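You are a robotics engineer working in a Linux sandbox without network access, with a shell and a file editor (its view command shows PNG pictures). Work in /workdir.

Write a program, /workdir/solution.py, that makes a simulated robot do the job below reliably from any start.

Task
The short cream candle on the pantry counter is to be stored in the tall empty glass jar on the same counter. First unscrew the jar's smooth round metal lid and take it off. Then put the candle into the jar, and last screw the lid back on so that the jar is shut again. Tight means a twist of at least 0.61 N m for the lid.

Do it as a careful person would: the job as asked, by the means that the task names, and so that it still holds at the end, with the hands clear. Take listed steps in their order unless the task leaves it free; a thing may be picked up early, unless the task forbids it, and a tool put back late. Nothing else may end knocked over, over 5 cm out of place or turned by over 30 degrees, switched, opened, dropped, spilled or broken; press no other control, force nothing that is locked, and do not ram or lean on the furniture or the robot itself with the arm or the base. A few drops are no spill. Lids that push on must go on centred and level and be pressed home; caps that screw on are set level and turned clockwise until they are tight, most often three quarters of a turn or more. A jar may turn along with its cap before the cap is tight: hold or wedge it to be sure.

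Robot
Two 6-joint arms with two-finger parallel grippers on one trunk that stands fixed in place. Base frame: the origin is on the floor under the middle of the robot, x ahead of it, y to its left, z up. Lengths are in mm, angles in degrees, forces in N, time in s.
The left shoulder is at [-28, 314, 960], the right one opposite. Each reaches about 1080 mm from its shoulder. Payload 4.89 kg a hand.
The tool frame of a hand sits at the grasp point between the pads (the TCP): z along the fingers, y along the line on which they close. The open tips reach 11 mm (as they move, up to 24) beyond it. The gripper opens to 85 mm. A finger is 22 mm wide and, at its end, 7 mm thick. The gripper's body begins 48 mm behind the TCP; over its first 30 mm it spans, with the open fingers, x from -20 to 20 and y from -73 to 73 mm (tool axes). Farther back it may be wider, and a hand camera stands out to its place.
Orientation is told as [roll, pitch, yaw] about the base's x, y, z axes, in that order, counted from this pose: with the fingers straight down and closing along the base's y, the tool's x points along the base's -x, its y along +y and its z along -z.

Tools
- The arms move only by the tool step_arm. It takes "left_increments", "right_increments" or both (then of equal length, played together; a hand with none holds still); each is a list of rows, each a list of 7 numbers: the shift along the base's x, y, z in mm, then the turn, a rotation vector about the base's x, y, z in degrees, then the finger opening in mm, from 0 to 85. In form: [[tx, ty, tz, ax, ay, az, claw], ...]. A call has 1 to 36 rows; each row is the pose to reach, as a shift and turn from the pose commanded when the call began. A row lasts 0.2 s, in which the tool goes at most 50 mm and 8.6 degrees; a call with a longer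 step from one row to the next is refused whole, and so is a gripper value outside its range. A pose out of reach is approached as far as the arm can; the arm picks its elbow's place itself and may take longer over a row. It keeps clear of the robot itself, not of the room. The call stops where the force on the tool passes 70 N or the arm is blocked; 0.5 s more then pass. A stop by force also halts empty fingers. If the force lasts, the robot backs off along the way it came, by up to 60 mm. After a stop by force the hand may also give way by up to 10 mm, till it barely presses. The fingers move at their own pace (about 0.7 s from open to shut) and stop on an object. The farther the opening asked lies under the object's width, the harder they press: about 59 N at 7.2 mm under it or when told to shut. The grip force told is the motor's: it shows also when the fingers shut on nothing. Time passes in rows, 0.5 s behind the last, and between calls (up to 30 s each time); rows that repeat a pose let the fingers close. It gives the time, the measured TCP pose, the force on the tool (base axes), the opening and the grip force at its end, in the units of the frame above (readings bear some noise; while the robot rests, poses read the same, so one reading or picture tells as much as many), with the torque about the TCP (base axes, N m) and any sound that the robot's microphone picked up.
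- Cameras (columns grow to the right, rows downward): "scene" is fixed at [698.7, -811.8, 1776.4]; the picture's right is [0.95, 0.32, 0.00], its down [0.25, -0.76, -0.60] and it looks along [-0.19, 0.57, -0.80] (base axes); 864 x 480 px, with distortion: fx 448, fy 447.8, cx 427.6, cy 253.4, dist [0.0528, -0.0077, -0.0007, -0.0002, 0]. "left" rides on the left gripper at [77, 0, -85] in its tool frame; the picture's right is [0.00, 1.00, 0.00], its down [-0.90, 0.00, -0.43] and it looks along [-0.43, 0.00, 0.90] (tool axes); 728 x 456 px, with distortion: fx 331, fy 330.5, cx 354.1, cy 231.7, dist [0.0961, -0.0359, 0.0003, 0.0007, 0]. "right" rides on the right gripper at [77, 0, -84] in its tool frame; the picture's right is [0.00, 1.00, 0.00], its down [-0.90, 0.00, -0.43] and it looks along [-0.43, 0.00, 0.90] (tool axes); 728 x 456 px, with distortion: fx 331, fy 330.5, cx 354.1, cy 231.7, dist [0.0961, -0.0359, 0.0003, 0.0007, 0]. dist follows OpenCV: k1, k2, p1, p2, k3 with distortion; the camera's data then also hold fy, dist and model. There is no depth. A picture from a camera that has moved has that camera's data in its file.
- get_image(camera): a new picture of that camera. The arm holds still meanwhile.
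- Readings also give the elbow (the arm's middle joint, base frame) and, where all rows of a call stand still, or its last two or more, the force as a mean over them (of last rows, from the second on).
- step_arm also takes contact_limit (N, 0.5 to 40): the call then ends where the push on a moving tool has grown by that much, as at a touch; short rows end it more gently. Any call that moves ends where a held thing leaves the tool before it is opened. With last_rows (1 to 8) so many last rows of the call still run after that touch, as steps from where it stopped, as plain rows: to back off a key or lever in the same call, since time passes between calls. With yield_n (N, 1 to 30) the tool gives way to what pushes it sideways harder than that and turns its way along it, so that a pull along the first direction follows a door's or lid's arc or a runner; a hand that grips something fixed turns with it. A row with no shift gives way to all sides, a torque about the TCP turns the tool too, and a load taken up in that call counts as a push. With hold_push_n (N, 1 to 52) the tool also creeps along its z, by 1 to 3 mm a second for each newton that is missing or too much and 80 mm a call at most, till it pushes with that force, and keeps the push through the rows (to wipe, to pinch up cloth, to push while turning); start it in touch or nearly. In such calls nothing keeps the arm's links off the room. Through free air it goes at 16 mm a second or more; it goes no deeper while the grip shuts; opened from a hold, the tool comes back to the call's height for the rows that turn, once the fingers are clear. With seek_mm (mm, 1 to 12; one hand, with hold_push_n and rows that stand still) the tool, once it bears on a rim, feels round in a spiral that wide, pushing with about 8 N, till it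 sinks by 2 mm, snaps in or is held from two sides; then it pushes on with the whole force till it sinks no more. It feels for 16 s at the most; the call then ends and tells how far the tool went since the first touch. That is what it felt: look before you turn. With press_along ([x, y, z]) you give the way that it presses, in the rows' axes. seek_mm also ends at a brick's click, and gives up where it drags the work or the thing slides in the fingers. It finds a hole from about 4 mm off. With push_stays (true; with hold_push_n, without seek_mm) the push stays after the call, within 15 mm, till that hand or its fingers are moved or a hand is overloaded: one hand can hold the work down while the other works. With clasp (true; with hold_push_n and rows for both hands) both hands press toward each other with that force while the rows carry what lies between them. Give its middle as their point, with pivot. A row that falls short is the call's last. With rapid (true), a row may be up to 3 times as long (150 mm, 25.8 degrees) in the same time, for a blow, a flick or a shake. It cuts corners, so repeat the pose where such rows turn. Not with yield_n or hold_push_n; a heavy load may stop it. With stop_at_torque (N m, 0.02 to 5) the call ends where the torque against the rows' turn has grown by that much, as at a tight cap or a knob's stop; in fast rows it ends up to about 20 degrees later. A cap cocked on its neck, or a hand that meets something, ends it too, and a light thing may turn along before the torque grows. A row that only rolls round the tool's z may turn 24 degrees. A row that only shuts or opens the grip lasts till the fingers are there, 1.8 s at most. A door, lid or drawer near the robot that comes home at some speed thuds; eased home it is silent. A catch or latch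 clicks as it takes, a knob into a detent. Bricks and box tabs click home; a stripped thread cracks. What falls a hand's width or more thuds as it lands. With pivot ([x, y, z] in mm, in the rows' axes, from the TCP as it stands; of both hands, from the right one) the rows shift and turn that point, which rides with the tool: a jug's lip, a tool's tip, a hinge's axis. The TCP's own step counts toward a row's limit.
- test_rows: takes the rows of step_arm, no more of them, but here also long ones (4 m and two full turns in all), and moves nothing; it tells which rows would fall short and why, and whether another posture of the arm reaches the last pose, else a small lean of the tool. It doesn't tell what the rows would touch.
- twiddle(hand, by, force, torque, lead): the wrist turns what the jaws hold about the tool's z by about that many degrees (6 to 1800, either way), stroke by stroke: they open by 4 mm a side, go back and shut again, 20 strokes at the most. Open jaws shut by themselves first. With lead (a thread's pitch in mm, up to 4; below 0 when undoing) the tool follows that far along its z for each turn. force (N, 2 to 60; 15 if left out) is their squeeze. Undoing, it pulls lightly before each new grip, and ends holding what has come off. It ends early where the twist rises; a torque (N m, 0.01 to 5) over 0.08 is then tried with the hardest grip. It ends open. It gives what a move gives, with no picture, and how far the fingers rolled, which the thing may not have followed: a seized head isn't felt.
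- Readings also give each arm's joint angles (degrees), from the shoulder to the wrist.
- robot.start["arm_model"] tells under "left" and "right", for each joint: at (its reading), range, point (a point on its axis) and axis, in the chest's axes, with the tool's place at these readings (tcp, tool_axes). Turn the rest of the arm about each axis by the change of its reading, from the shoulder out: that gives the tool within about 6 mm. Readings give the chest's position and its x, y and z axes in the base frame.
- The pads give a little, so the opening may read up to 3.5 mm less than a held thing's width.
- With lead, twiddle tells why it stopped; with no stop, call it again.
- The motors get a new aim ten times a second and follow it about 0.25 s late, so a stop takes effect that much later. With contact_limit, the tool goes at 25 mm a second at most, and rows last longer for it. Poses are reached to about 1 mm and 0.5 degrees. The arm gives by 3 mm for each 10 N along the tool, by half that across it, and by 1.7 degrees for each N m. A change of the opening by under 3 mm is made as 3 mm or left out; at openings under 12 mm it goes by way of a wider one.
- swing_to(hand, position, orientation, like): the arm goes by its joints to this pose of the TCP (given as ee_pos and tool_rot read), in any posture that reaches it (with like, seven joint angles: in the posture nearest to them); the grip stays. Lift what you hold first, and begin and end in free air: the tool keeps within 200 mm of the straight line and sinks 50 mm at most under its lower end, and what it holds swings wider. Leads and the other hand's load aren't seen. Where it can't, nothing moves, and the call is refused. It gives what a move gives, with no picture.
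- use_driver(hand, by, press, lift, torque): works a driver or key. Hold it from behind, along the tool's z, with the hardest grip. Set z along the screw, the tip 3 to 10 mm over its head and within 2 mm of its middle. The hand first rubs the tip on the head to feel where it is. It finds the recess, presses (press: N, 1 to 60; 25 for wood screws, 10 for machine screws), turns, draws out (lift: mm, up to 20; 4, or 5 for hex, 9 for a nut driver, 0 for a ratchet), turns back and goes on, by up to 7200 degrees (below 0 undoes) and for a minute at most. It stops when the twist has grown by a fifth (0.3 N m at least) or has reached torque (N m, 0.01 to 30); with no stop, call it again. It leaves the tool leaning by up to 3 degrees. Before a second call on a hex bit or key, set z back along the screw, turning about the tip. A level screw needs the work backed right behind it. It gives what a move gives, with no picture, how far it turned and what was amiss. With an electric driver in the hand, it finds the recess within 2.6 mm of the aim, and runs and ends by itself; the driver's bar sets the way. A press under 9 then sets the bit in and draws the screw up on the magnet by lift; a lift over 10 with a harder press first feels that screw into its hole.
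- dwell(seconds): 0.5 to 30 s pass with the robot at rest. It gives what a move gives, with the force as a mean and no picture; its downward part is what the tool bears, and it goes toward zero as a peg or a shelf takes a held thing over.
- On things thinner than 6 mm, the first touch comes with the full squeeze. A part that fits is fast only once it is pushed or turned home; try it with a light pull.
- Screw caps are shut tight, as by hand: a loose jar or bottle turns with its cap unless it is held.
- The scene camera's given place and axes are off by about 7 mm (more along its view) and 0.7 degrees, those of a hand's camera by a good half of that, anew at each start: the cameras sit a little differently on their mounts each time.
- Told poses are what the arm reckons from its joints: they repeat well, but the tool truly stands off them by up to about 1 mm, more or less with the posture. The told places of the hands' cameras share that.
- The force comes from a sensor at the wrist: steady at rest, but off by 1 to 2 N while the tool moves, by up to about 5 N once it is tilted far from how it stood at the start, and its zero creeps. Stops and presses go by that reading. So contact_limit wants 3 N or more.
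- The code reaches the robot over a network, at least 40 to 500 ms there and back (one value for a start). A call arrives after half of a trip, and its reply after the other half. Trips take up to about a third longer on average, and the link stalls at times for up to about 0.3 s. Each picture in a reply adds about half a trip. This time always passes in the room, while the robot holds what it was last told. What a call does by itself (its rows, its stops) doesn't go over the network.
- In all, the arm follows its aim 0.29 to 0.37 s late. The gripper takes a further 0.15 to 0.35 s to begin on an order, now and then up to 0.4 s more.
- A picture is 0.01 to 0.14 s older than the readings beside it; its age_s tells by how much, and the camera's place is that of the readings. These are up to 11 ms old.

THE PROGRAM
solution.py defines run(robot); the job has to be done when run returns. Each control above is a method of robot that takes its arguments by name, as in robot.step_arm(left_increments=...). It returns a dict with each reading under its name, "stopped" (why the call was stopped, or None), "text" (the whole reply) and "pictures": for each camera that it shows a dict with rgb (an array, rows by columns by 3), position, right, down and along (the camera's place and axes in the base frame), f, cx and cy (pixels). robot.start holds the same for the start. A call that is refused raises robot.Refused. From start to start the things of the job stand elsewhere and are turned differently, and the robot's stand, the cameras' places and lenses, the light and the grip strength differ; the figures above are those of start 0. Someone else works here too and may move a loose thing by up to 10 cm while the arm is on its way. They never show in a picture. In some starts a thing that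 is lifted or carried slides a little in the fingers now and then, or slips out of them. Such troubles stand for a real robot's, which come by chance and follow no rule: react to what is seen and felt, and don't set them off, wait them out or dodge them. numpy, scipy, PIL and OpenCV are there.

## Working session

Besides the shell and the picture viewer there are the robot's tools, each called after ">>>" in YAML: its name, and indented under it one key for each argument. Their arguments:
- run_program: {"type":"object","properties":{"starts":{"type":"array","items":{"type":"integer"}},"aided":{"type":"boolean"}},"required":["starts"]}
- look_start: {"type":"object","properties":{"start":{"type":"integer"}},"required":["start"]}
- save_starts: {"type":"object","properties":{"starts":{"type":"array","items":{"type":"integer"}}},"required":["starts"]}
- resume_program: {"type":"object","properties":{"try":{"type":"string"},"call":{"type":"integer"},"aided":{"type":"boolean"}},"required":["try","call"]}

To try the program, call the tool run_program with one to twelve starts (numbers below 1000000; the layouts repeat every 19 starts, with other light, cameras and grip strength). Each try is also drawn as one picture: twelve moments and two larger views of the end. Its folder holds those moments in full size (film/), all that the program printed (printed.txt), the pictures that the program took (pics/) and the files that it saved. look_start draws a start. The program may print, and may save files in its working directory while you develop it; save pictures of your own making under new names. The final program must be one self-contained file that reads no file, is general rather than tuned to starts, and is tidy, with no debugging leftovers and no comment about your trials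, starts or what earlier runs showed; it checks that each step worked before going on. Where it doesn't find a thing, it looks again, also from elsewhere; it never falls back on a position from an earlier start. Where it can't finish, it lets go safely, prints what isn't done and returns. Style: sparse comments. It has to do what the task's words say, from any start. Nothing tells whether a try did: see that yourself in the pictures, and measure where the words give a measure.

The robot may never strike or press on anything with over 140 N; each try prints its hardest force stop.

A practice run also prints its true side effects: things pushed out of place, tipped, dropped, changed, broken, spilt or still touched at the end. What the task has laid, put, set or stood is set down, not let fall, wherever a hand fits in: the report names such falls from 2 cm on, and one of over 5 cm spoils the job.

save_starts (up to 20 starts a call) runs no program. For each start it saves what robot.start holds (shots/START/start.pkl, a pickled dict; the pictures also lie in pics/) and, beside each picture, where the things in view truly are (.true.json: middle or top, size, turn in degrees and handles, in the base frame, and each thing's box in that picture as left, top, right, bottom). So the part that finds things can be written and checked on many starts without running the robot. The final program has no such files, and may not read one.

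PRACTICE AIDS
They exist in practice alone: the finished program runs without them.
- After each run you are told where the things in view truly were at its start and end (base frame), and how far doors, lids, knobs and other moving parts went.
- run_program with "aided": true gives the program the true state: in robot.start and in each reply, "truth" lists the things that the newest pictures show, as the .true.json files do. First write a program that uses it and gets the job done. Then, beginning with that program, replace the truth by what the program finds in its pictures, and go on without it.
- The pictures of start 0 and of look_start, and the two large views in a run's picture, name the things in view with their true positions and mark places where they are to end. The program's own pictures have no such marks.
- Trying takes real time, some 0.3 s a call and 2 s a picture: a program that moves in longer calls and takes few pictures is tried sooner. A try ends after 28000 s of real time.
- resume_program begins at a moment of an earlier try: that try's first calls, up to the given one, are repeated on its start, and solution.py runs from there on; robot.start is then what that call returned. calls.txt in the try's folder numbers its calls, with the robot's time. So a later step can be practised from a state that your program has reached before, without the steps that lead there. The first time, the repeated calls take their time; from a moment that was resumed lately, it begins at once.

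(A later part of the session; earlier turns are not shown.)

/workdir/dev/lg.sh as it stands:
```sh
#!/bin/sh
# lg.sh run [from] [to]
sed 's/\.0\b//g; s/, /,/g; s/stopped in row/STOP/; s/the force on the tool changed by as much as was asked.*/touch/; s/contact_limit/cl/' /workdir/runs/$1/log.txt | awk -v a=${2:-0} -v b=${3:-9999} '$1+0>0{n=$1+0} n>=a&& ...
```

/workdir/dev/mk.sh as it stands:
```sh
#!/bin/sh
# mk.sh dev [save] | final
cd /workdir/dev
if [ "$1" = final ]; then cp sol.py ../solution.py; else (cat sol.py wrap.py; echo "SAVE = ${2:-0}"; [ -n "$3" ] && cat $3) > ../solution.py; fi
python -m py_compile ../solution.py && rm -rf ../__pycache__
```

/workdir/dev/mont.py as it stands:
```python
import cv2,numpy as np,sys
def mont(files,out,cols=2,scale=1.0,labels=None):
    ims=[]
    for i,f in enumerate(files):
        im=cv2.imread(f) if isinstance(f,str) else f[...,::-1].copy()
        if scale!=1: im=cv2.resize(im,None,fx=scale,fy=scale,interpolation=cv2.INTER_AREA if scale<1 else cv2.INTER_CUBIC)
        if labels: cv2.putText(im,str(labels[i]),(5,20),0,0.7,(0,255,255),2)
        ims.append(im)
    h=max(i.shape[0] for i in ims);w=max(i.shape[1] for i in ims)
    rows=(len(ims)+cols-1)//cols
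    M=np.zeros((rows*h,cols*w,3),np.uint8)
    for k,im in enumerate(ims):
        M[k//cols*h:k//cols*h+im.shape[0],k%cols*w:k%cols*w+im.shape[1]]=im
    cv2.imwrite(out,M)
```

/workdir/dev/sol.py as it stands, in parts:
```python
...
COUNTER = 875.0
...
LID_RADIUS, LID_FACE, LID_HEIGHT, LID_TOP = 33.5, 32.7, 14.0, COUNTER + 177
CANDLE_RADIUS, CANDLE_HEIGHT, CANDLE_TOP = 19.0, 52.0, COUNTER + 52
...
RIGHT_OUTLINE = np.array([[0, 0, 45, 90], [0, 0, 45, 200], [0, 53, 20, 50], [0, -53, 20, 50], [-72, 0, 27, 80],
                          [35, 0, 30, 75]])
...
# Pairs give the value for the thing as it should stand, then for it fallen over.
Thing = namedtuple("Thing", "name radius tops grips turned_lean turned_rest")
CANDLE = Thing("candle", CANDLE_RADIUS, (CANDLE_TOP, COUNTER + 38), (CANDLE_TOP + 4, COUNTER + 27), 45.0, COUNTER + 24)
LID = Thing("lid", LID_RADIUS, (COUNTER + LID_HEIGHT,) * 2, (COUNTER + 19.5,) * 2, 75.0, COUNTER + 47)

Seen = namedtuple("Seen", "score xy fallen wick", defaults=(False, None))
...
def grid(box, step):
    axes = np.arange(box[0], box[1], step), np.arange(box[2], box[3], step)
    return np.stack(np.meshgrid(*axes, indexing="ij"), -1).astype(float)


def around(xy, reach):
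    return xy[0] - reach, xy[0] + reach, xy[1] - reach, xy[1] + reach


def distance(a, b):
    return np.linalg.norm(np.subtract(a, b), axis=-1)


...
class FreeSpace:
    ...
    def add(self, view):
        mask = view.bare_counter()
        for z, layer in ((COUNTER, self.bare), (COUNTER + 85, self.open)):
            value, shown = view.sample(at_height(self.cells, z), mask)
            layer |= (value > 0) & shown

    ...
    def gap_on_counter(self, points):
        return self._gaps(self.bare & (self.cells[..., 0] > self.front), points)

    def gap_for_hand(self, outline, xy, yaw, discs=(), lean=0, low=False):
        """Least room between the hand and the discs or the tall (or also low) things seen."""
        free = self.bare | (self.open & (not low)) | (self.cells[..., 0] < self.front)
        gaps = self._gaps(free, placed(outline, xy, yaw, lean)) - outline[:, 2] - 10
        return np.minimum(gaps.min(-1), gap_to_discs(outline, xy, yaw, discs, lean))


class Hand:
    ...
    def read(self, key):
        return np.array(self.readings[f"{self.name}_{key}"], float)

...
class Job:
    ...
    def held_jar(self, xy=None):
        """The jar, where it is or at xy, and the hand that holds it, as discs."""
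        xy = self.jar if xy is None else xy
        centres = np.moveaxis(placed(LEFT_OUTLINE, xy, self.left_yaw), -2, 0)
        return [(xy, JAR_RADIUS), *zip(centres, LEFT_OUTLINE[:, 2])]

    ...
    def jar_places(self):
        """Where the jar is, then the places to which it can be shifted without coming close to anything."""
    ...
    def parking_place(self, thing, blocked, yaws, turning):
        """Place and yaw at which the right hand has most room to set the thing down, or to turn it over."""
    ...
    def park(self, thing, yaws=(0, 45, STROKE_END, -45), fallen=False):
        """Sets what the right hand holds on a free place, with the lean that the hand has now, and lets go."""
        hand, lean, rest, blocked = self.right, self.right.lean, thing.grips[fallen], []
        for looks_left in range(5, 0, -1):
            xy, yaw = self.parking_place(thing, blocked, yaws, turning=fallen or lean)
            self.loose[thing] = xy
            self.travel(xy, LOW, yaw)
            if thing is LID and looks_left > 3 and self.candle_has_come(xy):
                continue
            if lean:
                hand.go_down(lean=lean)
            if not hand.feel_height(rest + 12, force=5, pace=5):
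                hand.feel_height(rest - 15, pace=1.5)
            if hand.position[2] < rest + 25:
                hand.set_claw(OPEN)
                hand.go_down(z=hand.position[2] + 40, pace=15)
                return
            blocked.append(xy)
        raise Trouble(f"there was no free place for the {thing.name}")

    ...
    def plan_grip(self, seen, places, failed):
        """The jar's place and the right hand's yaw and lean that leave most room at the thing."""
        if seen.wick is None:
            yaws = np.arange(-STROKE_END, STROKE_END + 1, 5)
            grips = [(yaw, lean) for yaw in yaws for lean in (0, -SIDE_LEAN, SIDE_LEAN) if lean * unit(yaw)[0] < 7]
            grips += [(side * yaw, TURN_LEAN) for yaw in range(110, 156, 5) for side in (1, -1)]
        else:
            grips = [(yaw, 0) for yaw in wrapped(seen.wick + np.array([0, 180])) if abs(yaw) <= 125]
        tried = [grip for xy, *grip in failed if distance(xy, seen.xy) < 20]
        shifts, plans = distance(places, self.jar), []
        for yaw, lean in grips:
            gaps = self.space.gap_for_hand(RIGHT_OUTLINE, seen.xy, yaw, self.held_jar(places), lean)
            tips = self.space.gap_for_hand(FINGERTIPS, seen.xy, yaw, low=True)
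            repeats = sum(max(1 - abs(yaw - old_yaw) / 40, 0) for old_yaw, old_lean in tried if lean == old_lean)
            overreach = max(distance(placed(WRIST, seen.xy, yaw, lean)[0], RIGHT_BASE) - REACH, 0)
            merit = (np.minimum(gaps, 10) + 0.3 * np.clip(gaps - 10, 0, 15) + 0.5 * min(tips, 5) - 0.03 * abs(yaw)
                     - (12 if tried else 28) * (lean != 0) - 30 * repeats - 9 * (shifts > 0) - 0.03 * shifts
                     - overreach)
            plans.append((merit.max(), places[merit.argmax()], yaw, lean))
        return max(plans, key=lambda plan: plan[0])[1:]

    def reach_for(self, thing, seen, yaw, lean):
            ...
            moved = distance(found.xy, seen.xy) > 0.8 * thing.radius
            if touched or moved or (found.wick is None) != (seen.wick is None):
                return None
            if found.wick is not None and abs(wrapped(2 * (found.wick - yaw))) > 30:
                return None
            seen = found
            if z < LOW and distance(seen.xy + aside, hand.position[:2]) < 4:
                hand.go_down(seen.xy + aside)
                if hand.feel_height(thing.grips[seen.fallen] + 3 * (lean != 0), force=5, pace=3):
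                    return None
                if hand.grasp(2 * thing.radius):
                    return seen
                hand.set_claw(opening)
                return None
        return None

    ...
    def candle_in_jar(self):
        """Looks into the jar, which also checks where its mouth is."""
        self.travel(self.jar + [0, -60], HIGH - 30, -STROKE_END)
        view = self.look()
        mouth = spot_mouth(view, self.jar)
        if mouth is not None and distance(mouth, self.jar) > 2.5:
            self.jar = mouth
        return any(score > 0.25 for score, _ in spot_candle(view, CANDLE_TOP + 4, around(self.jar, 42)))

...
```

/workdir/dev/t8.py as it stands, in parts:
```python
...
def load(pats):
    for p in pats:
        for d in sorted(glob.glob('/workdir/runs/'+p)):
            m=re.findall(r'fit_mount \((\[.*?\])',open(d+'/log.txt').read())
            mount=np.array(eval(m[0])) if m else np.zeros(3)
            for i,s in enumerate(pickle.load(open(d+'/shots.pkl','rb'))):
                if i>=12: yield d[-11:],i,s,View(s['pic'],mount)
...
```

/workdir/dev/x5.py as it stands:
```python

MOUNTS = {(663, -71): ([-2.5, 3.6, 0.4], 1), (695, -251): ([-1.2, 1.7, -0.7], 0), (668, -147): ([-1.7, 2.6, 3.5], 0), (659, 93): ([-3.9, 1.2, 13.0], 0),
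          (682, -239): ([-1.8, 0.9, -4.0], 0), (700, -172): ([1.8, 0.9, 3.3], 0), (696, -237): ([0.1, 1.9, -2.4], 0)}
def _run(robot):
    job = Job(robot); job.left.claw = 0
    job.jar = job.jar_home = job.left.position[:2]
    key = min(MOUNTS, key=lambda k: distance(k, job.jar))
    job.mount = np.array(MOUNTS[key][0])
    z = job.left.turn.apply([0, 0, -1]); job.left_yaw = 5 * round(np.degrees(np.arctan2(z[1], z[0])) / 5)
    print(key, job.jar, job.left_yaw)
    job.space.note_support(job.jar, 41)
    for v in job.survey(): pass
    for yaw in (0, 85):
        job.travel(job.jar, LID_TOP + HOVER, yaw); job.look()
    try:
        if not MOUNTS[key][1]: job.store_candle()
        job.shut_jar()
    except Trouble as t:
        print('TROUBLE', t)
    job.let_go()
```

View /tmp/m.png

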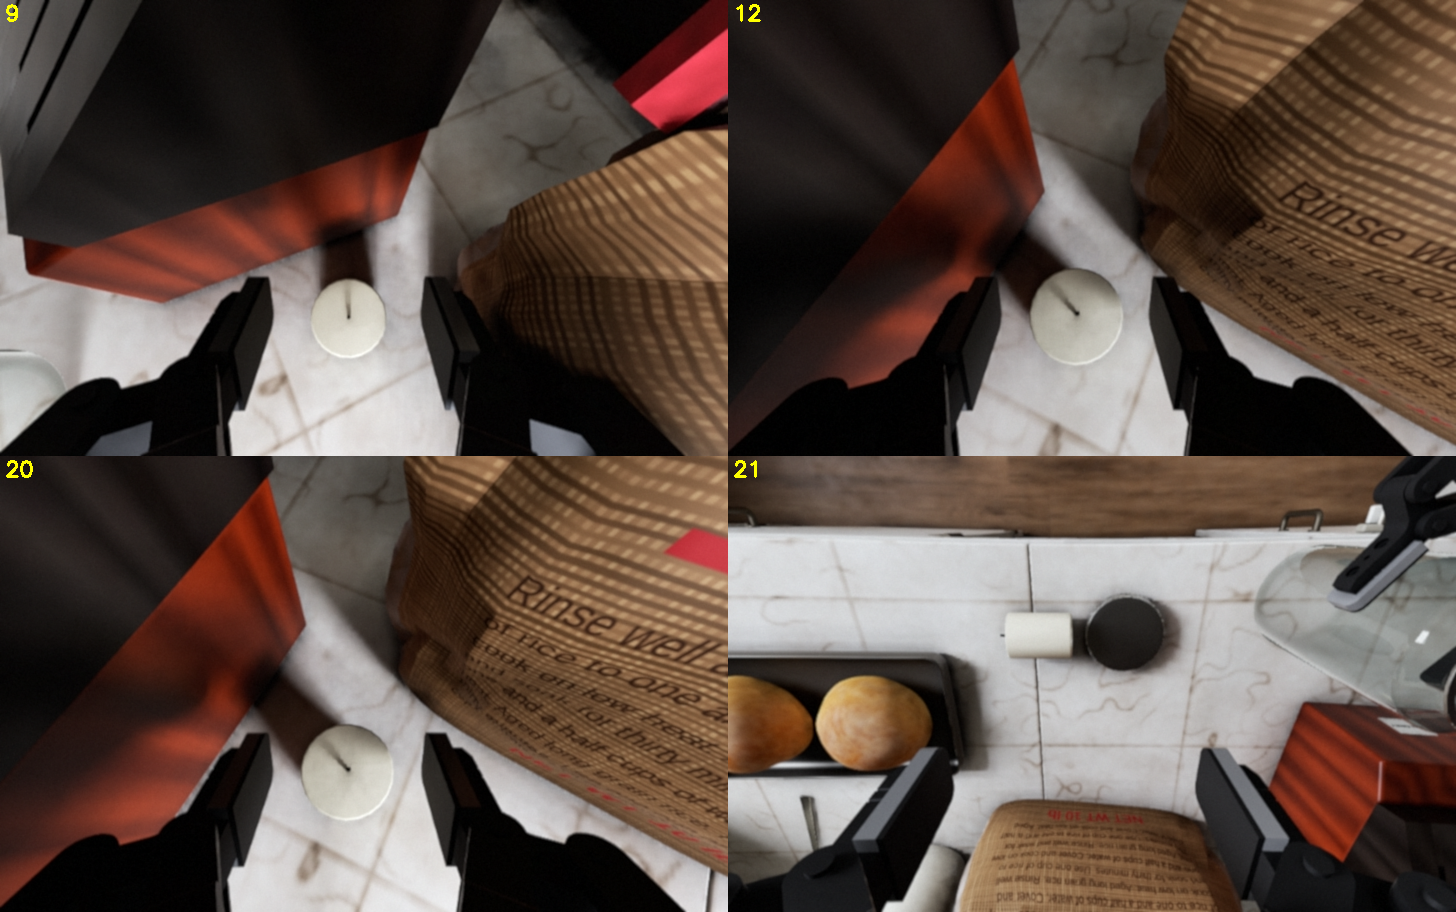

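```bash
cd /workdir/dev; python - <<'E'
s=open('sol.py').read()
def rep(a,b):
    global s
    assert s.count(a)==1,a
    s=s.replace(a,b)
rep('''Thing = namedtuple("Thing", "name radius tops grips turned_lean turned_rest")
CANDLE = Thing("candle", CANDLE_RADIUS, (CANDLE_TOP, COUNTER + 38), (CANDLE_TOP + 4, COUNTER + 27), 45.0, COUNTER + 24)
LID = Thing("lid", LID_RADIUS, (COUNTER + LID_HEIGHT,) * 2, (COUNTER + 19.5,) * 2, 75.0, COUNTER + 47)
''','''Thing = namedtuple("Thing", "name radius tops grips leaning_grip turned_lean turned_rest")
CANDLE = Thing("candle", CANDLE_RADIUS, tops=(CANDLE_TOP, COUNTER + 38), grips=(CANDLE_TOP + 4, COUNTER + 27),
               leaning_grip=CANDLE_TOP - 1, turned_lean=45.0, turned_rest=COUNTER + 24)
LID = Thing("lid", LID_RADIUS, tops=(COUNTER + LID_HEIGHT,) * 2, grips=(COUNTER + 19.5,) * 2,
            leaning_grip=COUNTER + 22.5, turned_lean=75.0, turned_rest=COUNTER + 47)
''')
rep("thing.grips[seen.fallen] + 3 * (lean != 0), force=5","thing.leaning_grip if lean else thing.grips[seen.fallen], force=5")
rep('''        hand, lean, rest, blocked = self.right, self.right.lean, thing.grips[fallen], []
''','''        hand, lean, blocked = self.right, self.right.lean, []
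        rest = thing.leaning_grip if lean else thing.grips[fallen]
''')
open('sol.py','w').write(s)
x=open('x5.py').read().replace("    try:\n        if not MOUNTS","    if 'lid' in robot.T and robot.T['lid']['centre'][2] < 900: job.loose[LID] = np.array(robot.T['lid']['centre'][:2])\n    try:\n        if not MOUNTS")
open('x5.py','w').write(x)
E
./mk.sh dev 1
```

```text
(no output)
```

>>> run_program:
  starts: [77]
  aided: true

```text
start 77: the program ran to its end; ended at 254 s after 129 calls; force stops 0; side effects: none; picture: runs/037_start77/film.png
truly, at the start (base frame, mm): empty jar middle [700.0, -172.0, 962.0], turned 168.0 degrees; candle middle [843.0, -287.0, 901.0], turned 154.0 degrees; lid middle [700.0, -172.0, 1045.0], turned 168.0 degrees
truly, at the end (base frame, mm): empty jar middle [699.0, -171.0, 962.0], turned 167.0 degrees; candle middle [704.0, -178.0, 905.0], turned 161.0 degrees; lid middle [699.0, -171.0, 1046.0], turned -121.0 degrees; baking cupboard latch middle [645.0, -18.0, 733.0], turned to -0.0 degrees (shut 0.0, open 90.0); microwave start button middle [826.0, 76.0, 949.0], slid to -0.0 (shut 0.0, open 3.0); microwave timer dial middle [819.0, 94.0, 1012.0], turned to 0.0 degrees (shut 0.0, open 180.0); microwave stop button middle [826.0, 113.0, 949.0], slid to -0.0 (shut 0.0, open 3.0); slotted wooden block middle [887.0, -90.0, 975.0], turned -94.0 degrees; bread roll middle [810.0, -545.0, 902.0]
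truly, parts that move: microwave timer dial turns from 0 (shut) to 180 (open) degrees: 0 at the start, 0 to 0 on the way, 0 at the end; microwave stop button slides from 0 (shut) to 3 (open) mm: -0 at the start, -0 to -0 on the way, -0 at the end; microwave door turns from 0 (shut) to 95 (open) degrees: 0 at the start, 0 to 0 on the way, 0 at the end; microwave start button slides from 0 (shut) to 3 (open) mm: -0 at the start, -0 to -0 on the way, -0 at the end; baking cupboard latch turns from 0 (shut) to 90 (open) degrees: -0 at the start, -0 to -0 on the way, -0 at the end
The lid was turned by 264 degrees to a twist of 0.93 N m.
The candle is in the jar and the lid is tight.
```

```bash
cd /workdir/dev; ./lg.sh 037_start77 56 125 150
```

```text
56 PIC 13 take>sightings j[700,-172,962]/168/0 l[727,-320,882]/56/0 c[843,-287,901]/154/0
     = spot_candle [(0.67,[843,-288])]
     = see (0.67,[843,-288],False,None)
     = plan_grip ([700,-172],25,0)
57 R take>reach_for  t113 [745.1,-287.8,1084.8] [0,-0.2,25.4] F [0.4,0.2,0.1] Mz 0.03 w 85.1 0.1  
58 R take>reach_for {'cl': 8} t118 [842.6,-287.8,1084.8] [0,-0.2,25.3] F [-0.3,-0.2,-0.3] Mz 0.01 w 85.1 0.2  
59 PIC 14 take>reach_for j[700,-172,962]/168/0 l[727,-320,882]/56/0 c[843,-287,901]/154/0
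     = spot_candle [(0.73,[843,-288])]
     = see (0.73,[843,-288],False,None)
60 R take>reach_for  t121 [842.6,-287.9,1084.9] [0,-0.2,25.3] F [-0.3,0,-0.5] Mz 0.02 w 56.4 0.1  
61 R take>reach_for {'cl': 8} t127 [843.4,-288.1,955] [0,-0.2,25.3] F [-0.2,1.1,-0.1] Mz 0.04 w 56.4 0.1  
62 PIC 15 take>reach_for j[700,-172,962]/168/0 l[727,-320,882]/56/0 c[843,-287,901]/154/0
     = spot_candle [(0.66,[843,-288]),(0.17,[862,-292])]
     = see (0.66,[843,-288],False,None)
63 R take>reach_for  t128 [843.1,-288,954.9] [-0.1,0.4,25.3] F [-0.7,0.5,0] Mz 0.04 w 56.4 0.1  
64 R take>reach_for {'cl': 5} t130 [843.1,-288,931.4] [-0.1,0.4,25.3] F [0.2,0.7,0.5] Mz 0.04 w 56.4 0  
65 R take>reach_for  t132 [843.1,-287.9,931.4] [-0.1,0.4,25.3] F [0,0.9,0.9] Mz 0.04 w 38 68.4  
66 R store_candle>rise  t135 [842.9,-288,1084.6] [0.3,0,25.3] F [0.2,-0.2,-0.8] Mz 0.02 w 38 68.4  
67 R store_candle  t136 [745,-288.1,1085] [0,-0.3,25.3] F [0.4,0.4,-0.8] Mz 0.03 w 38 68.5  
68 R store_candle  t138 [745.2,-287.7,1140] [-0.1,0.3,25.3] F [0.2,0.2,-0.3] Mz 0.02 w 38 68.4  
69 R store_candle  t140 [700,-172.6,1140.4] [0.1,0,25.3] F [-0.2,-0.2,-1] Mz 0.03 w 37.6 67.2  
70 R store_candle  t141 [700,-172.6,1140.2] [0.1,-0.1,25.3] F [0,-0.2,-0.8] Mz 0.01 w 37.6 67.6  
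71 R store_candle {'cl': 4} t146 [700,-172.6,1073.1] [0.1,-0.1,25.3] F [0.4,0.4,-0.2] Mz 0.04 w 37.6 68.1  
72 R store_candle  t148 [700.1,-172.6,1073.1] [0.1,-0.1,25.3] F [0.3,0.6,0.5] Mz 0.04 w 52.1 0  ['heard: thud']
73 R store_candle  t150 [699.9,-172.7,1110.1] [-0.3,0,25.3] F [-0.3,0.1,-0.1] Mz 0.02 w 52.1 0  
74 R store_candle  t152 [699.9,-172.7,1110.1] [-0.3,0,25.3] F [-0.3,0.2,-0.5] Mz 0.03 w 85.1 0.1  
75 R store_candle>candle_in_jar  t153 [699.7,-172.1,1139.8] [-0.3,0,25.3] F [-0.4,0.1,-0.6] Mz 0.04 w 85.1 0  
76 R store_candle>candle_in_jar  t156 [700.2,-232.2,1140.2] [0.2,-0.1,-84.9] F [-0.4,-0.1,-0.1] Mz 0.03 w 85.1 0.1  
77 R store_candle>candle_in_jar  t158 [700.3,-232.2,1110.3] [0.2,-0.1,-84.9] F [-0.5,0,0.5] Mz 0.04 w 85.1 0  
78 PIC 16 store_candle>candle_in_jar j[700,-172,962]/168/0 l[727,-320,882]/56/0 c[705,-178,905]/164/0
     = spot_mouth [699.1,-169.6]
     = spot_candle [(0.67,[704,-178])]
79 R take>sightings  t159 [700.6,-232.3,1139.7] [-0.2,0.1,-84.9] F [0.4,-0.2,0.5] Mz 0.01 w 85.1 0  
80 R take>sightings  t162 [726.7,-320,1139.8] [0,0,-0.2] F [-0.4,1.1,0.5] Mz 0.02 w 85.1 0  
81 R take>sightings  t163 [726.7,-319.8,1085.3] [0,0,-0.3] F [0.1,0.4,0] Mz 0.03 w 85.1 0  
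82 PIC 17 take>sightings j[700,-172,962]/168/0 l[727,-320,882]/56/0 c[705,-178,905]/164/0
     = see (0.73,[727.1,-320],False,None)
     = plan_grip ([699,-170],0,0)
83 R take>reach_for  t165 [727.8,-320.1,1085.3] [0,0,0.2] F [0.1,0.8,-0.2] Mz 0.04 w 85.1 0.1  
84 R take>reach_for {'cl': 8} t166 [726.8,-319.8,1084.3] [0,0,0.2] F [-0.2,1.1,0.3] Mz 0.04 w 85.1 0  
85 PIC 18 take>reach_for j[700,-172,962]/168/0 l[727,-320,882]/56/0 c[705,-178,905]/164/0
     = see (0.71,[727.1,-320],False,None)
86 R take>reach_for {'cl': 8} t174 [727,-319.7,917.5] [0,0,0.2] F [0.4,-0.1,0.3] Mz 0.04 w 85.1 0.1  
87 PIC 19 take>reach_for j[700,-172,962]/168/0 l[727,-320,882]/56/0 c[705,-178,905]/164/0
     = see (0.79,[727.1,-320],False,None)
88 R take>reach_for  t175 [726.9,-319.6,917.6] [0,0,0.2] F [0.3,-0.1,0.5] Mz 0.04 w 85.1 0.1  
89 R take>reach_for {'cl': 5} t177 [727,-320.3,894.2] [0,0,0.2] F [-0.1,-0.1,0] Mz 0.05 w 85.1 0  
90 R take>reach_for  t180 [726.9,-320.3,894.3] [0,0,0.2] F [-0.4,-0.3,0.9] Mz 0.04 w 66.7 69  
91 R seat_lid>rise  t182 [727.3,-320.2,1085.4] [0,0,0.2] F [0.2,0.7,0.6] Mz 0.02 w 66.7 68.6  
92 R shut_jar>seat_lid  t183 [727.1,-320,1139.6] [0,0,0.2] F [0.1,-0.3,0.1] Mz 0 w 66.7 68.8  
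93 R shut_jar>seat_lid  t186 [699.5,-170.1,1140.2] [0.1,0.2,84.8] F [-0.1,0.4,0.1] Mz 0.01 w 66.7 68.8  
94 R shut_jar>seat_lid  t188 [699.1,-169.3,1091.7] [0.1,-0.3,85.3] F [0.1,0.7,0.2] Mz 0.03 w 66.7 68.9  
95 PIC 20 seat_lid>held_lid j[700,-172,962]/168/0 l[699,-169,1079]/141/0 c[705,-178,905]/164/0
     = spot_lid ([699.3,-168.4,1086],'lean 0.5 score 75')
96 R shut_jar>seat_lid  t189 [698.7,-170.8,1074.9] [-0.3,0.3,85.3] F [0.9,0.1,-0.3] Mz 0.05 w 66.7 68.3  
97 R shut_jar>seat_lid {'cl': 3} t192 [698.8,-170.9,1068.4] [-0.2,0.3,85.3] F [0,0.2,0.8] Mz 0.05 w 66.7 69.1 STOP 10 (right hand): touch
98 R shut_jar>seat_lid {'hold_push_n': 6,'seek_mm': 4} t196 [699.1,-171.4,1061] [-0.1,0,84.9] F [1,0,1.4] Mz 0.04 w 66.7 68.6 STOP 2 (right hand): it 
99 PIC 21 seat_lid>held_lid j[699,-171,962]/168/0 l[699,-171,1049]/140/0 c[704,-179,905]/162/0
     = spot_lid ([699,-171,1055],'lean 0.6 score 71')
100 R shut_jar>seat_lid  t198 [699.1,-171.5,1061] [-0.1,0,84.9] F [0.5,0.4,0.6] Mz 0.03 w 85.1 0.1  
101 R check_neck>rise  t199 [698.8,-172,1085.1] [-0.1,0,84.9] F [0.1,0.5,-0.4] Mz 0.01 w 85.1 0  
102 R shut_jar>check_neck  t200 [699.3,-169.1,1087.8] [-0.1,0,84.9] F [0.7,0.1,0.5] Mz 0 w 85.1 0.1  
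103 PIC 22 shut_jar>check_neck j[699,-171,962]/168/0 l[699,-171,1049]/140/0 c[704,-178,905]/162/0
     = spot_lid ([699.1,-171.6,1056.8],'lean 2.6 score 78')
104 R screw_down>grip_lid_on_jar  t202 [699,-171.9,1087.6] [-0.1,0,84.8] F [0.2,0.4,0.4] Mz 0.02 w 85.1 0  
105 R screw_down>grip_lid_on_jar {'cl': 8} t204 [699.2,-171.2,1061.6] [-0.1,0,84.9] F [0.3,0.1,0.7] Mz 0.03 w 85.1 0  
106 R screw_down>grip_lid_on_jar  t206 [699.2,-171.3,1061.7] [0.2,-0.1,84.8] F [-0.9,0.6,-0.2] Mz 0.03 w 66.7 68.7  
107 R shut_jar>screw_down {'hold_push_n': 5,'stop_at_torque': 0.2} t213 [698.9,-171.4,1060] [0.2,-0.1,-84.5] F [-2,0.5,5] Mz 0.09 w 66.7 68.7  
108 R shut_jar>screw_down  t216 [698.9,-171.4,1060] [0.2,-0.1,-84.7] F [-0.7,0.3,0.5] Mz 0.02 w 85.1 0  
109 R screw_down>grip_lid_on_jar  t221 [699.9,-171.5,1057.8] [0,0,85] F [-0.3,0.2,0] Mz 0.04 w 85.1 0.1  
110 R screw_down>grip_lid_on_jar {'cl': 8} t222 [699,-171.2,1058.8] [0,0,84.9] F [-0.5,0.1,-0.1] Mz 0.03 w 85.1 0  
111 R screw_down>grip_lid_on_jar  t224 [698.8,-172,1060.2] [0,0,84.9] F [0.1,-0.1,3] Mz 0.03 w 67.3 69.1  
112 R shut_jar>screw_down {'hold_push_n': 5,'stop_at_torque': 0.2} t229 [698.1,-171.4,1058.9] [0,-0.2,5.9] F [0.3,1.3,0.4] Mz -0.37 w 67.3 69 STOP 18 
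113 R shut_jar>screw_down  t230 [698.2,-171.4,1058.8] [-0.2,-0.1,4.6] F [-0.7,0.2,0] Mz 0.37 w 67.3 69.6  
114 R shut_jar>screw_down  t231 [698.1,-171.5,1058.9] [-0.1,-0.1,1.8] F [0,-0.3,0.1] Mz 0.5 w 67.3 69.2  
115 R shut_jar>screw_down  t232 [698.2,-171.3,1058.8] [0,-0.1,-0.8] F [0.2,2,0.5] Mz 0.62 w 67.3 70  
116 R shut_jar>screw_down  t234 [698.2,-171.4,1058.7] [-0.4,-0.1,-3.7] F [0.2,0.8,0.3] Mz 0.76 w 67.3 69.7  
117 R shut_jar>screw_down  t235 [698.1,-171.5,1058.7] [-0.4,-0.1,-6.5] F [0.1,0.4,-0.6] Mz 0.82 w 67.3 69  
118 R shut_jar>screw_down  t236 [698,-171.7,1058.8] [-0.5,-0.2,-9.4] F [0.3,0.1,0.5] Mz 0.96 w 67.3 69.2  
119 R shut_jar>screw_down  t238 [698,-171.8,1058.8] [0,-0.2,-10.9] F [0.2,0.3,0] Mz 0.01 w 84.8 0  
120 R shut_jar  t240 [698,-171.9,1080.5] [0,-0.2,-10.9] F [-0.6,0.2,0.5] Mz 0.01 w 84.8 0  
121 R shut_jar  t241 [698.3,-171.7,1080.2] [0.1,0.3,-0.1] F [0,0.5,0.2] Mz 0.03 w 84.8 0  
122 PIC 23 shut_jar j[699,-171,962]/167/0 l[699,-171,1046]/-121/0 c[704,-178,905]/161/0
     = spot_lid ([699.7,-171,1052],'lean 0.9 score 76')
123 R let_go  t243 [698.3,-171.7,1080.2] [0.1,0.3,-0.2] F [0.1,0.2,0] Mz 0.03 w 84.8 0.2  
124 R let_go  t244 [698.3,-171.5,1140.2] [0.1,0,-0.2] F [-0.1,-0.3,0] Mz 0 w 84.8 0.1  
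125 R let_go  t247 [540,-420.1,1200] [-0.2,0,-0.1] F [-0.8,0.4,0.2] Mz 0.02 w 84.8 0.1  
```

```bash
cd /workdir/dev; sed -i 's/distance(mouth, self.jar) > 2.5:/distance(mouth, self.jar) > 4:/' sol.py; ./mk.sh dev 1 x5.py; python t18.py; cat > t21.py <<'E'
import pickle,numpy as np
from sol import *
class Rb: start={}
done=set(); ims=[]
for n,sp,jar,ly,c in sorted(pickle.load(open('spaces.pkl','rb')),key=lambda t:(t[0]%19,-t[0])):
    if n%19 in done or c is None: continue
    done.add(n%19)
    j=Job(Rb()); j.space.__dict__.update(sp); j.jar=jar; j.left_yaw=ly
    j.loose[CANDLE]=c
    xy,yaw=j.parking_place(LID,[],(0,45,85,-45),False); j.loose[LID]=xy
    im=np.zeros(j.space.bare.shape+(3,),np.uint8); im[...,1]=j.space.bare*90; im[...,2]=j.space.open*90
    im=cv2.resize(im[::-1,::-1],None,fx=5,fy=5,interpolation=cv2.INTER_NEAREST)
    px=lambda p:(int(260-p[1]),int(980-p[0]))
    for q,r in j.held_jar(): cv2.circle(im,px(q),int(r),(255,128,0),1)
    cv2.circle(im,px(xy),33,(200,200,200),1)
    cnt={}; bad=0; tot=0
    for p in grid(around(c,100),20).reshape(-1,2)+10:
        if distance(p,c)>100 or j.space.gap_on_counter(p[None])[0]<19+15 and distance(p,c)>30 or p[0]<j.space.front+10: continue
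        if distance(p,jar)<41+19+15 or distance(p,xy)<33+19+5: continue
        j.loose[CANDLE]=p
        pl,y,l=j.plan_grip(Seen(1,p),j.jar_places(),[])
        g=float(j.space.gap_for_hand(RIGHT_OUTLINE,p,y,j.held_jar(pl),l)); tot+=1
        key=(l,distance(pl,jar)>0); cnt[key]=cnt.get(key,0)+1; bad+=g<-10
        cv2.circle(im,px(p),8,{0:(255,255,255),-20:(255,255,0),20:(255,0,255),45:(0,255,255)}[int(l)],-1 if g>=-10 else 1)
        if distance(pl,jar)>0: cv2.circle(im,px(p),3,(0,0,255),-1)
    print(n%19,n,tot,'bad',bad,{(int(a),int(b)):v for (a,b),v in cnt.items()},flush=True)
    a=int(np.clip(260-c[1]-300,0,1120-560)); ims.append(im[:,a:a+560,::-1])
from mont import mont
mont(ims,'/tmp/m.png',5,0.7,labels=sorted(done))
E
timeout 550 python t21.py
```

```text
58
0 76 6 bad 2 {(0, 0): 3, (45, 0): 3}
1 77 40 bad 3 {(0, 0): 36, (0, 1): 1, (45, 0): 3}
2 78 17 bad 4 {(0, 0): 16, (0, 1): 1}
3 79 11 bad 2 {(0, 0): 9, (45, 0): 1, (0, 1): 1}
4 80 30 bad 1 {(0, 0): 30}
5 81 18 bad 2 {(0, 0): 18}
6 82 16 bad 4 {(0, 0): 16}
7 83 19 bad 6 {(0, 1): 7, (0, 0): 12}
8 84 8 bad 5 {(0, 0): 5, (45, 0): 3}
9 85 12 bad 2 {(0, 0): 8, (45, 0): 4}
10 86 27 bad 0 {(0, 0): 23, (0, 1): 4}
11 106 5 bad 2 {(0, 0): 4, (0, 1): 1}
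12 69 20 bad 0 {(0, 0): 20}
13 70 47 bad 0 {(0, 0): 46, (45, 0): 1}
14 71 49 bad 5 {(0, 0): 44, (0, 1): 5}
15 72 4 bad 1 {(45, 0): 1, (0, 0): 3}
16 73 17 bad 3 {(0, 0): 16, (45, 0): 1}
17 93 19 bad 8 {(0, 0): 19}
18 75 42 bad 5 {(0, 0): 36, (45, 0): 6}
```

View /tmp/m.png

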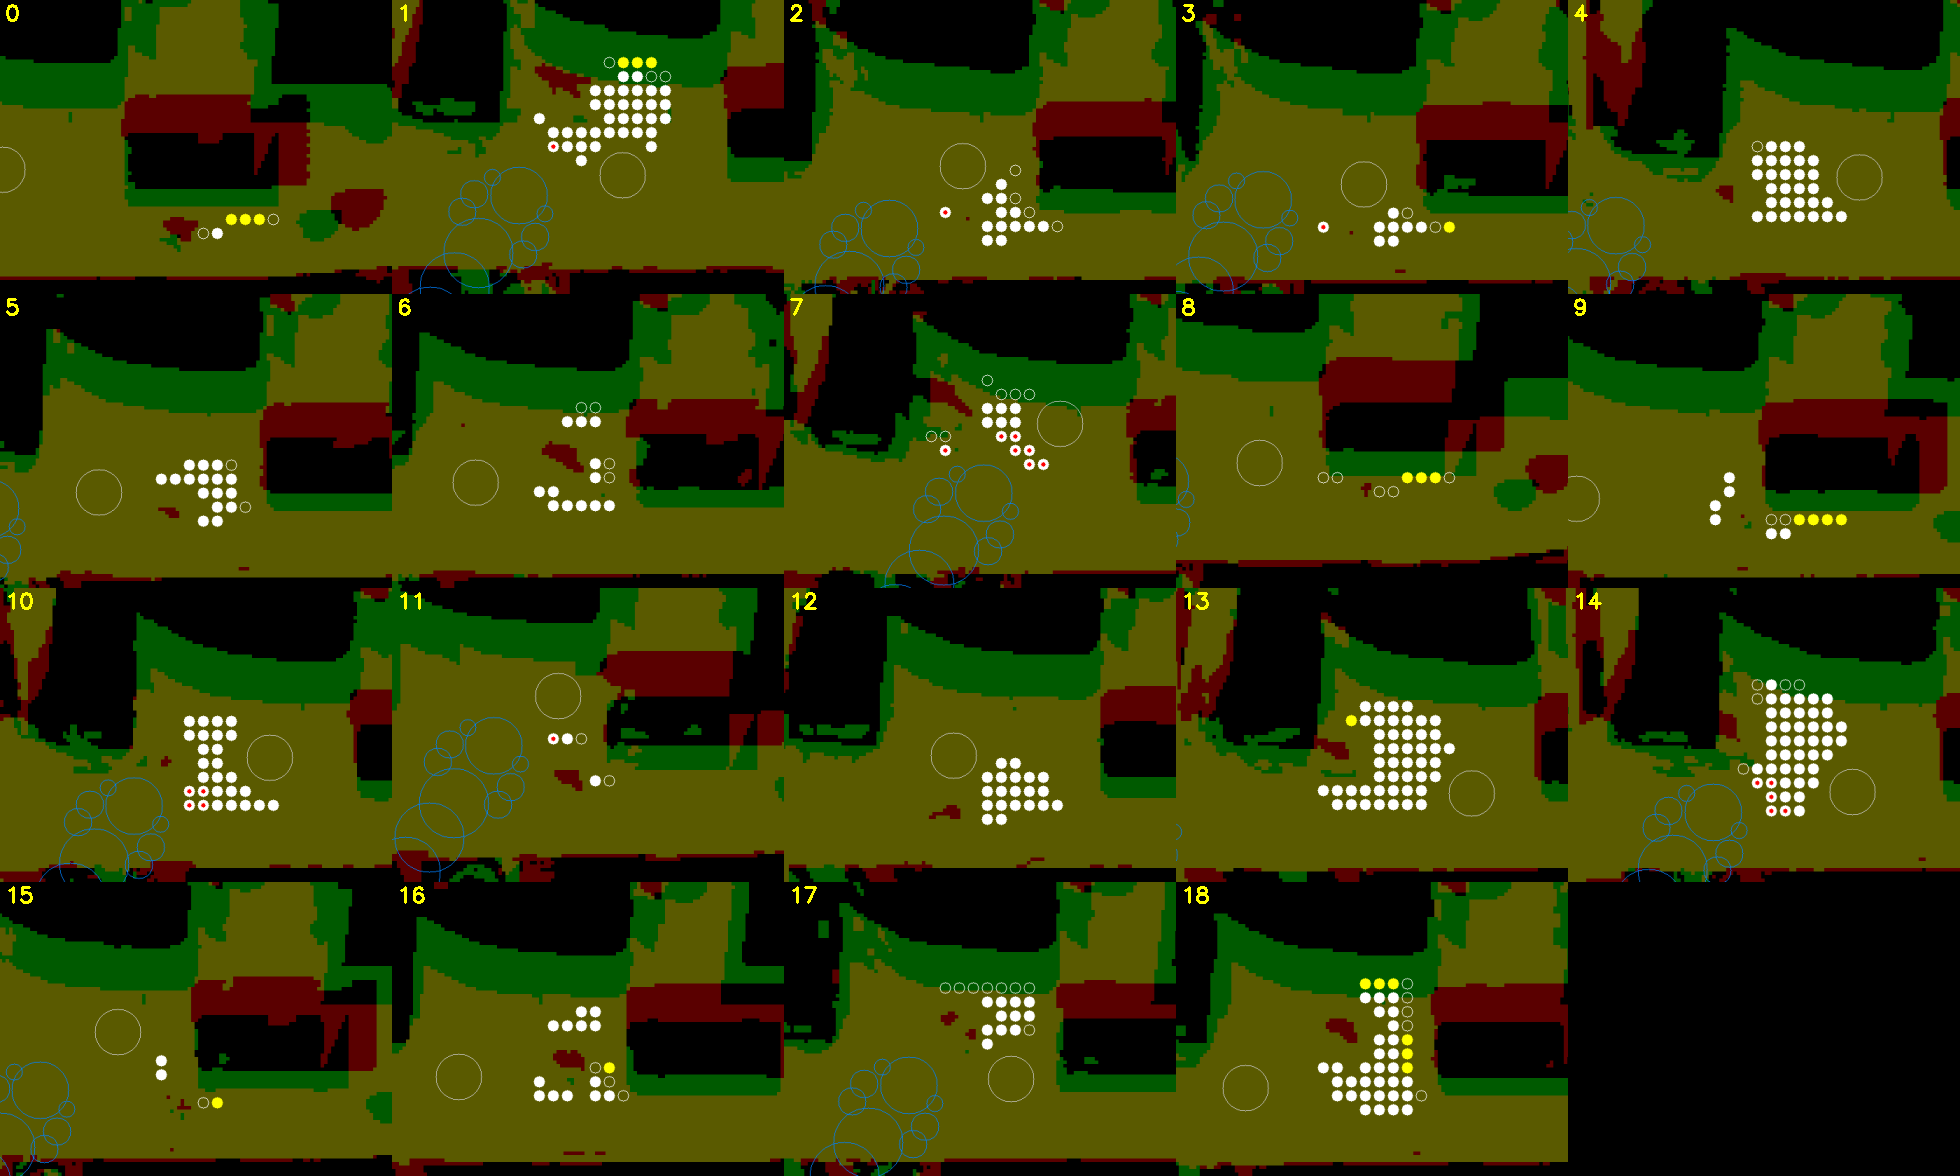

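```bash
cd /workdir/dev; python - <<'E'
s=open('sol.py').read()
def rep(a,b):
    global s
    assert s.count(a)==1,a
    s=s.replace(a,b)
rep('''            merit = (np.minimum(gaps, 10) + 0.3 * np.clip(gaps - 10, 0, 15) + 0.5 * min(tips, 5) - 0.03 * abs(yaw)
                     - (12 if tried else 28) * (lean != 0) - 30 * repeats - 9 * (shifts > 0) - 0.03 * shifts
                     - overreach)''','''            room = np.minimum(gaps, 10) + 0.3 * np.clip(gaps - 10, 0, 15) + 0.5 * min(tips, 5) - overreach
            awkward = 0.03 * abs(yaw) + 0.3 * abs(lean) + (6 if tried else 24) * (lean != 0)
            merit = room - awkward - 30 * repeats - 9 * (shifts > 0) - 0.03 * shifts''')
open('sol.py','w').write(s)
E
./mk.sh dev 1 x5.py
```

```text
(no output)
```

>>> resume_program:
  try: "034_start77"
  call: 67
  aided: true

```text
start 77: the program ran to its end; ended at 408 s after 148 calls; force stops 0; side effects: none; picture: runs/038_start77/film.png
truly, at the start (base frame, mm): empty jar middle [700.0, -172.0, 962.0], turned 168.0 degrees; candle middle [843.0, -287.0, 901.0], turned 154.0 degrees; lid middle [700.0, -172.0, 1045.0], turned 168.0 degrees
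truly, at the end (base frame, mm): empty jar middle [700.0, -172.0, 962.0], turned 167.0 degrees; candle middle [699.0, -169.0, 905.0], turned 164.0 degrees; lid middle [700.0, -172.0, 1046.0], turned -127.0 degrees; baking cupboard latch middle [645.0, -18.0, 733.0], turned to -0.0 degrees (shut 0.0, open 90.0); microwave start button middle [826.0, 76.0, 949.0], slid to -0.0 (shut 0.0, open 3.0); slotted wooden block middle [887.0, -90.0, 975.0], turned -94.0 degrees; bread roll middle [810.0, -545.0, 902.0]
truly, parts that move: microwave start button slides from 0 (shut) to 3 (open) mm: -0 at the start, -0 to -0 on the way, -0 at the end; baking cupboard latch turns from 0 (shut) to 90 (open) degrees: -0 at the start, -0 to -0 on the way, -0 at the end; microwave timer dial turns from 0 (shut) to 180 (open) degrees: 0 at the start, 0 to 0 on the way, 0 at the end; microwave stop button slides from 0 (shut) to 3 (open) mm: -0 at the start, -0 to -0 on the way, -0 at the end
(700, -172) [ 699.9 -171.5] -35
The lid was turned by 263 degrees to a twist of 0.92 N m.
```

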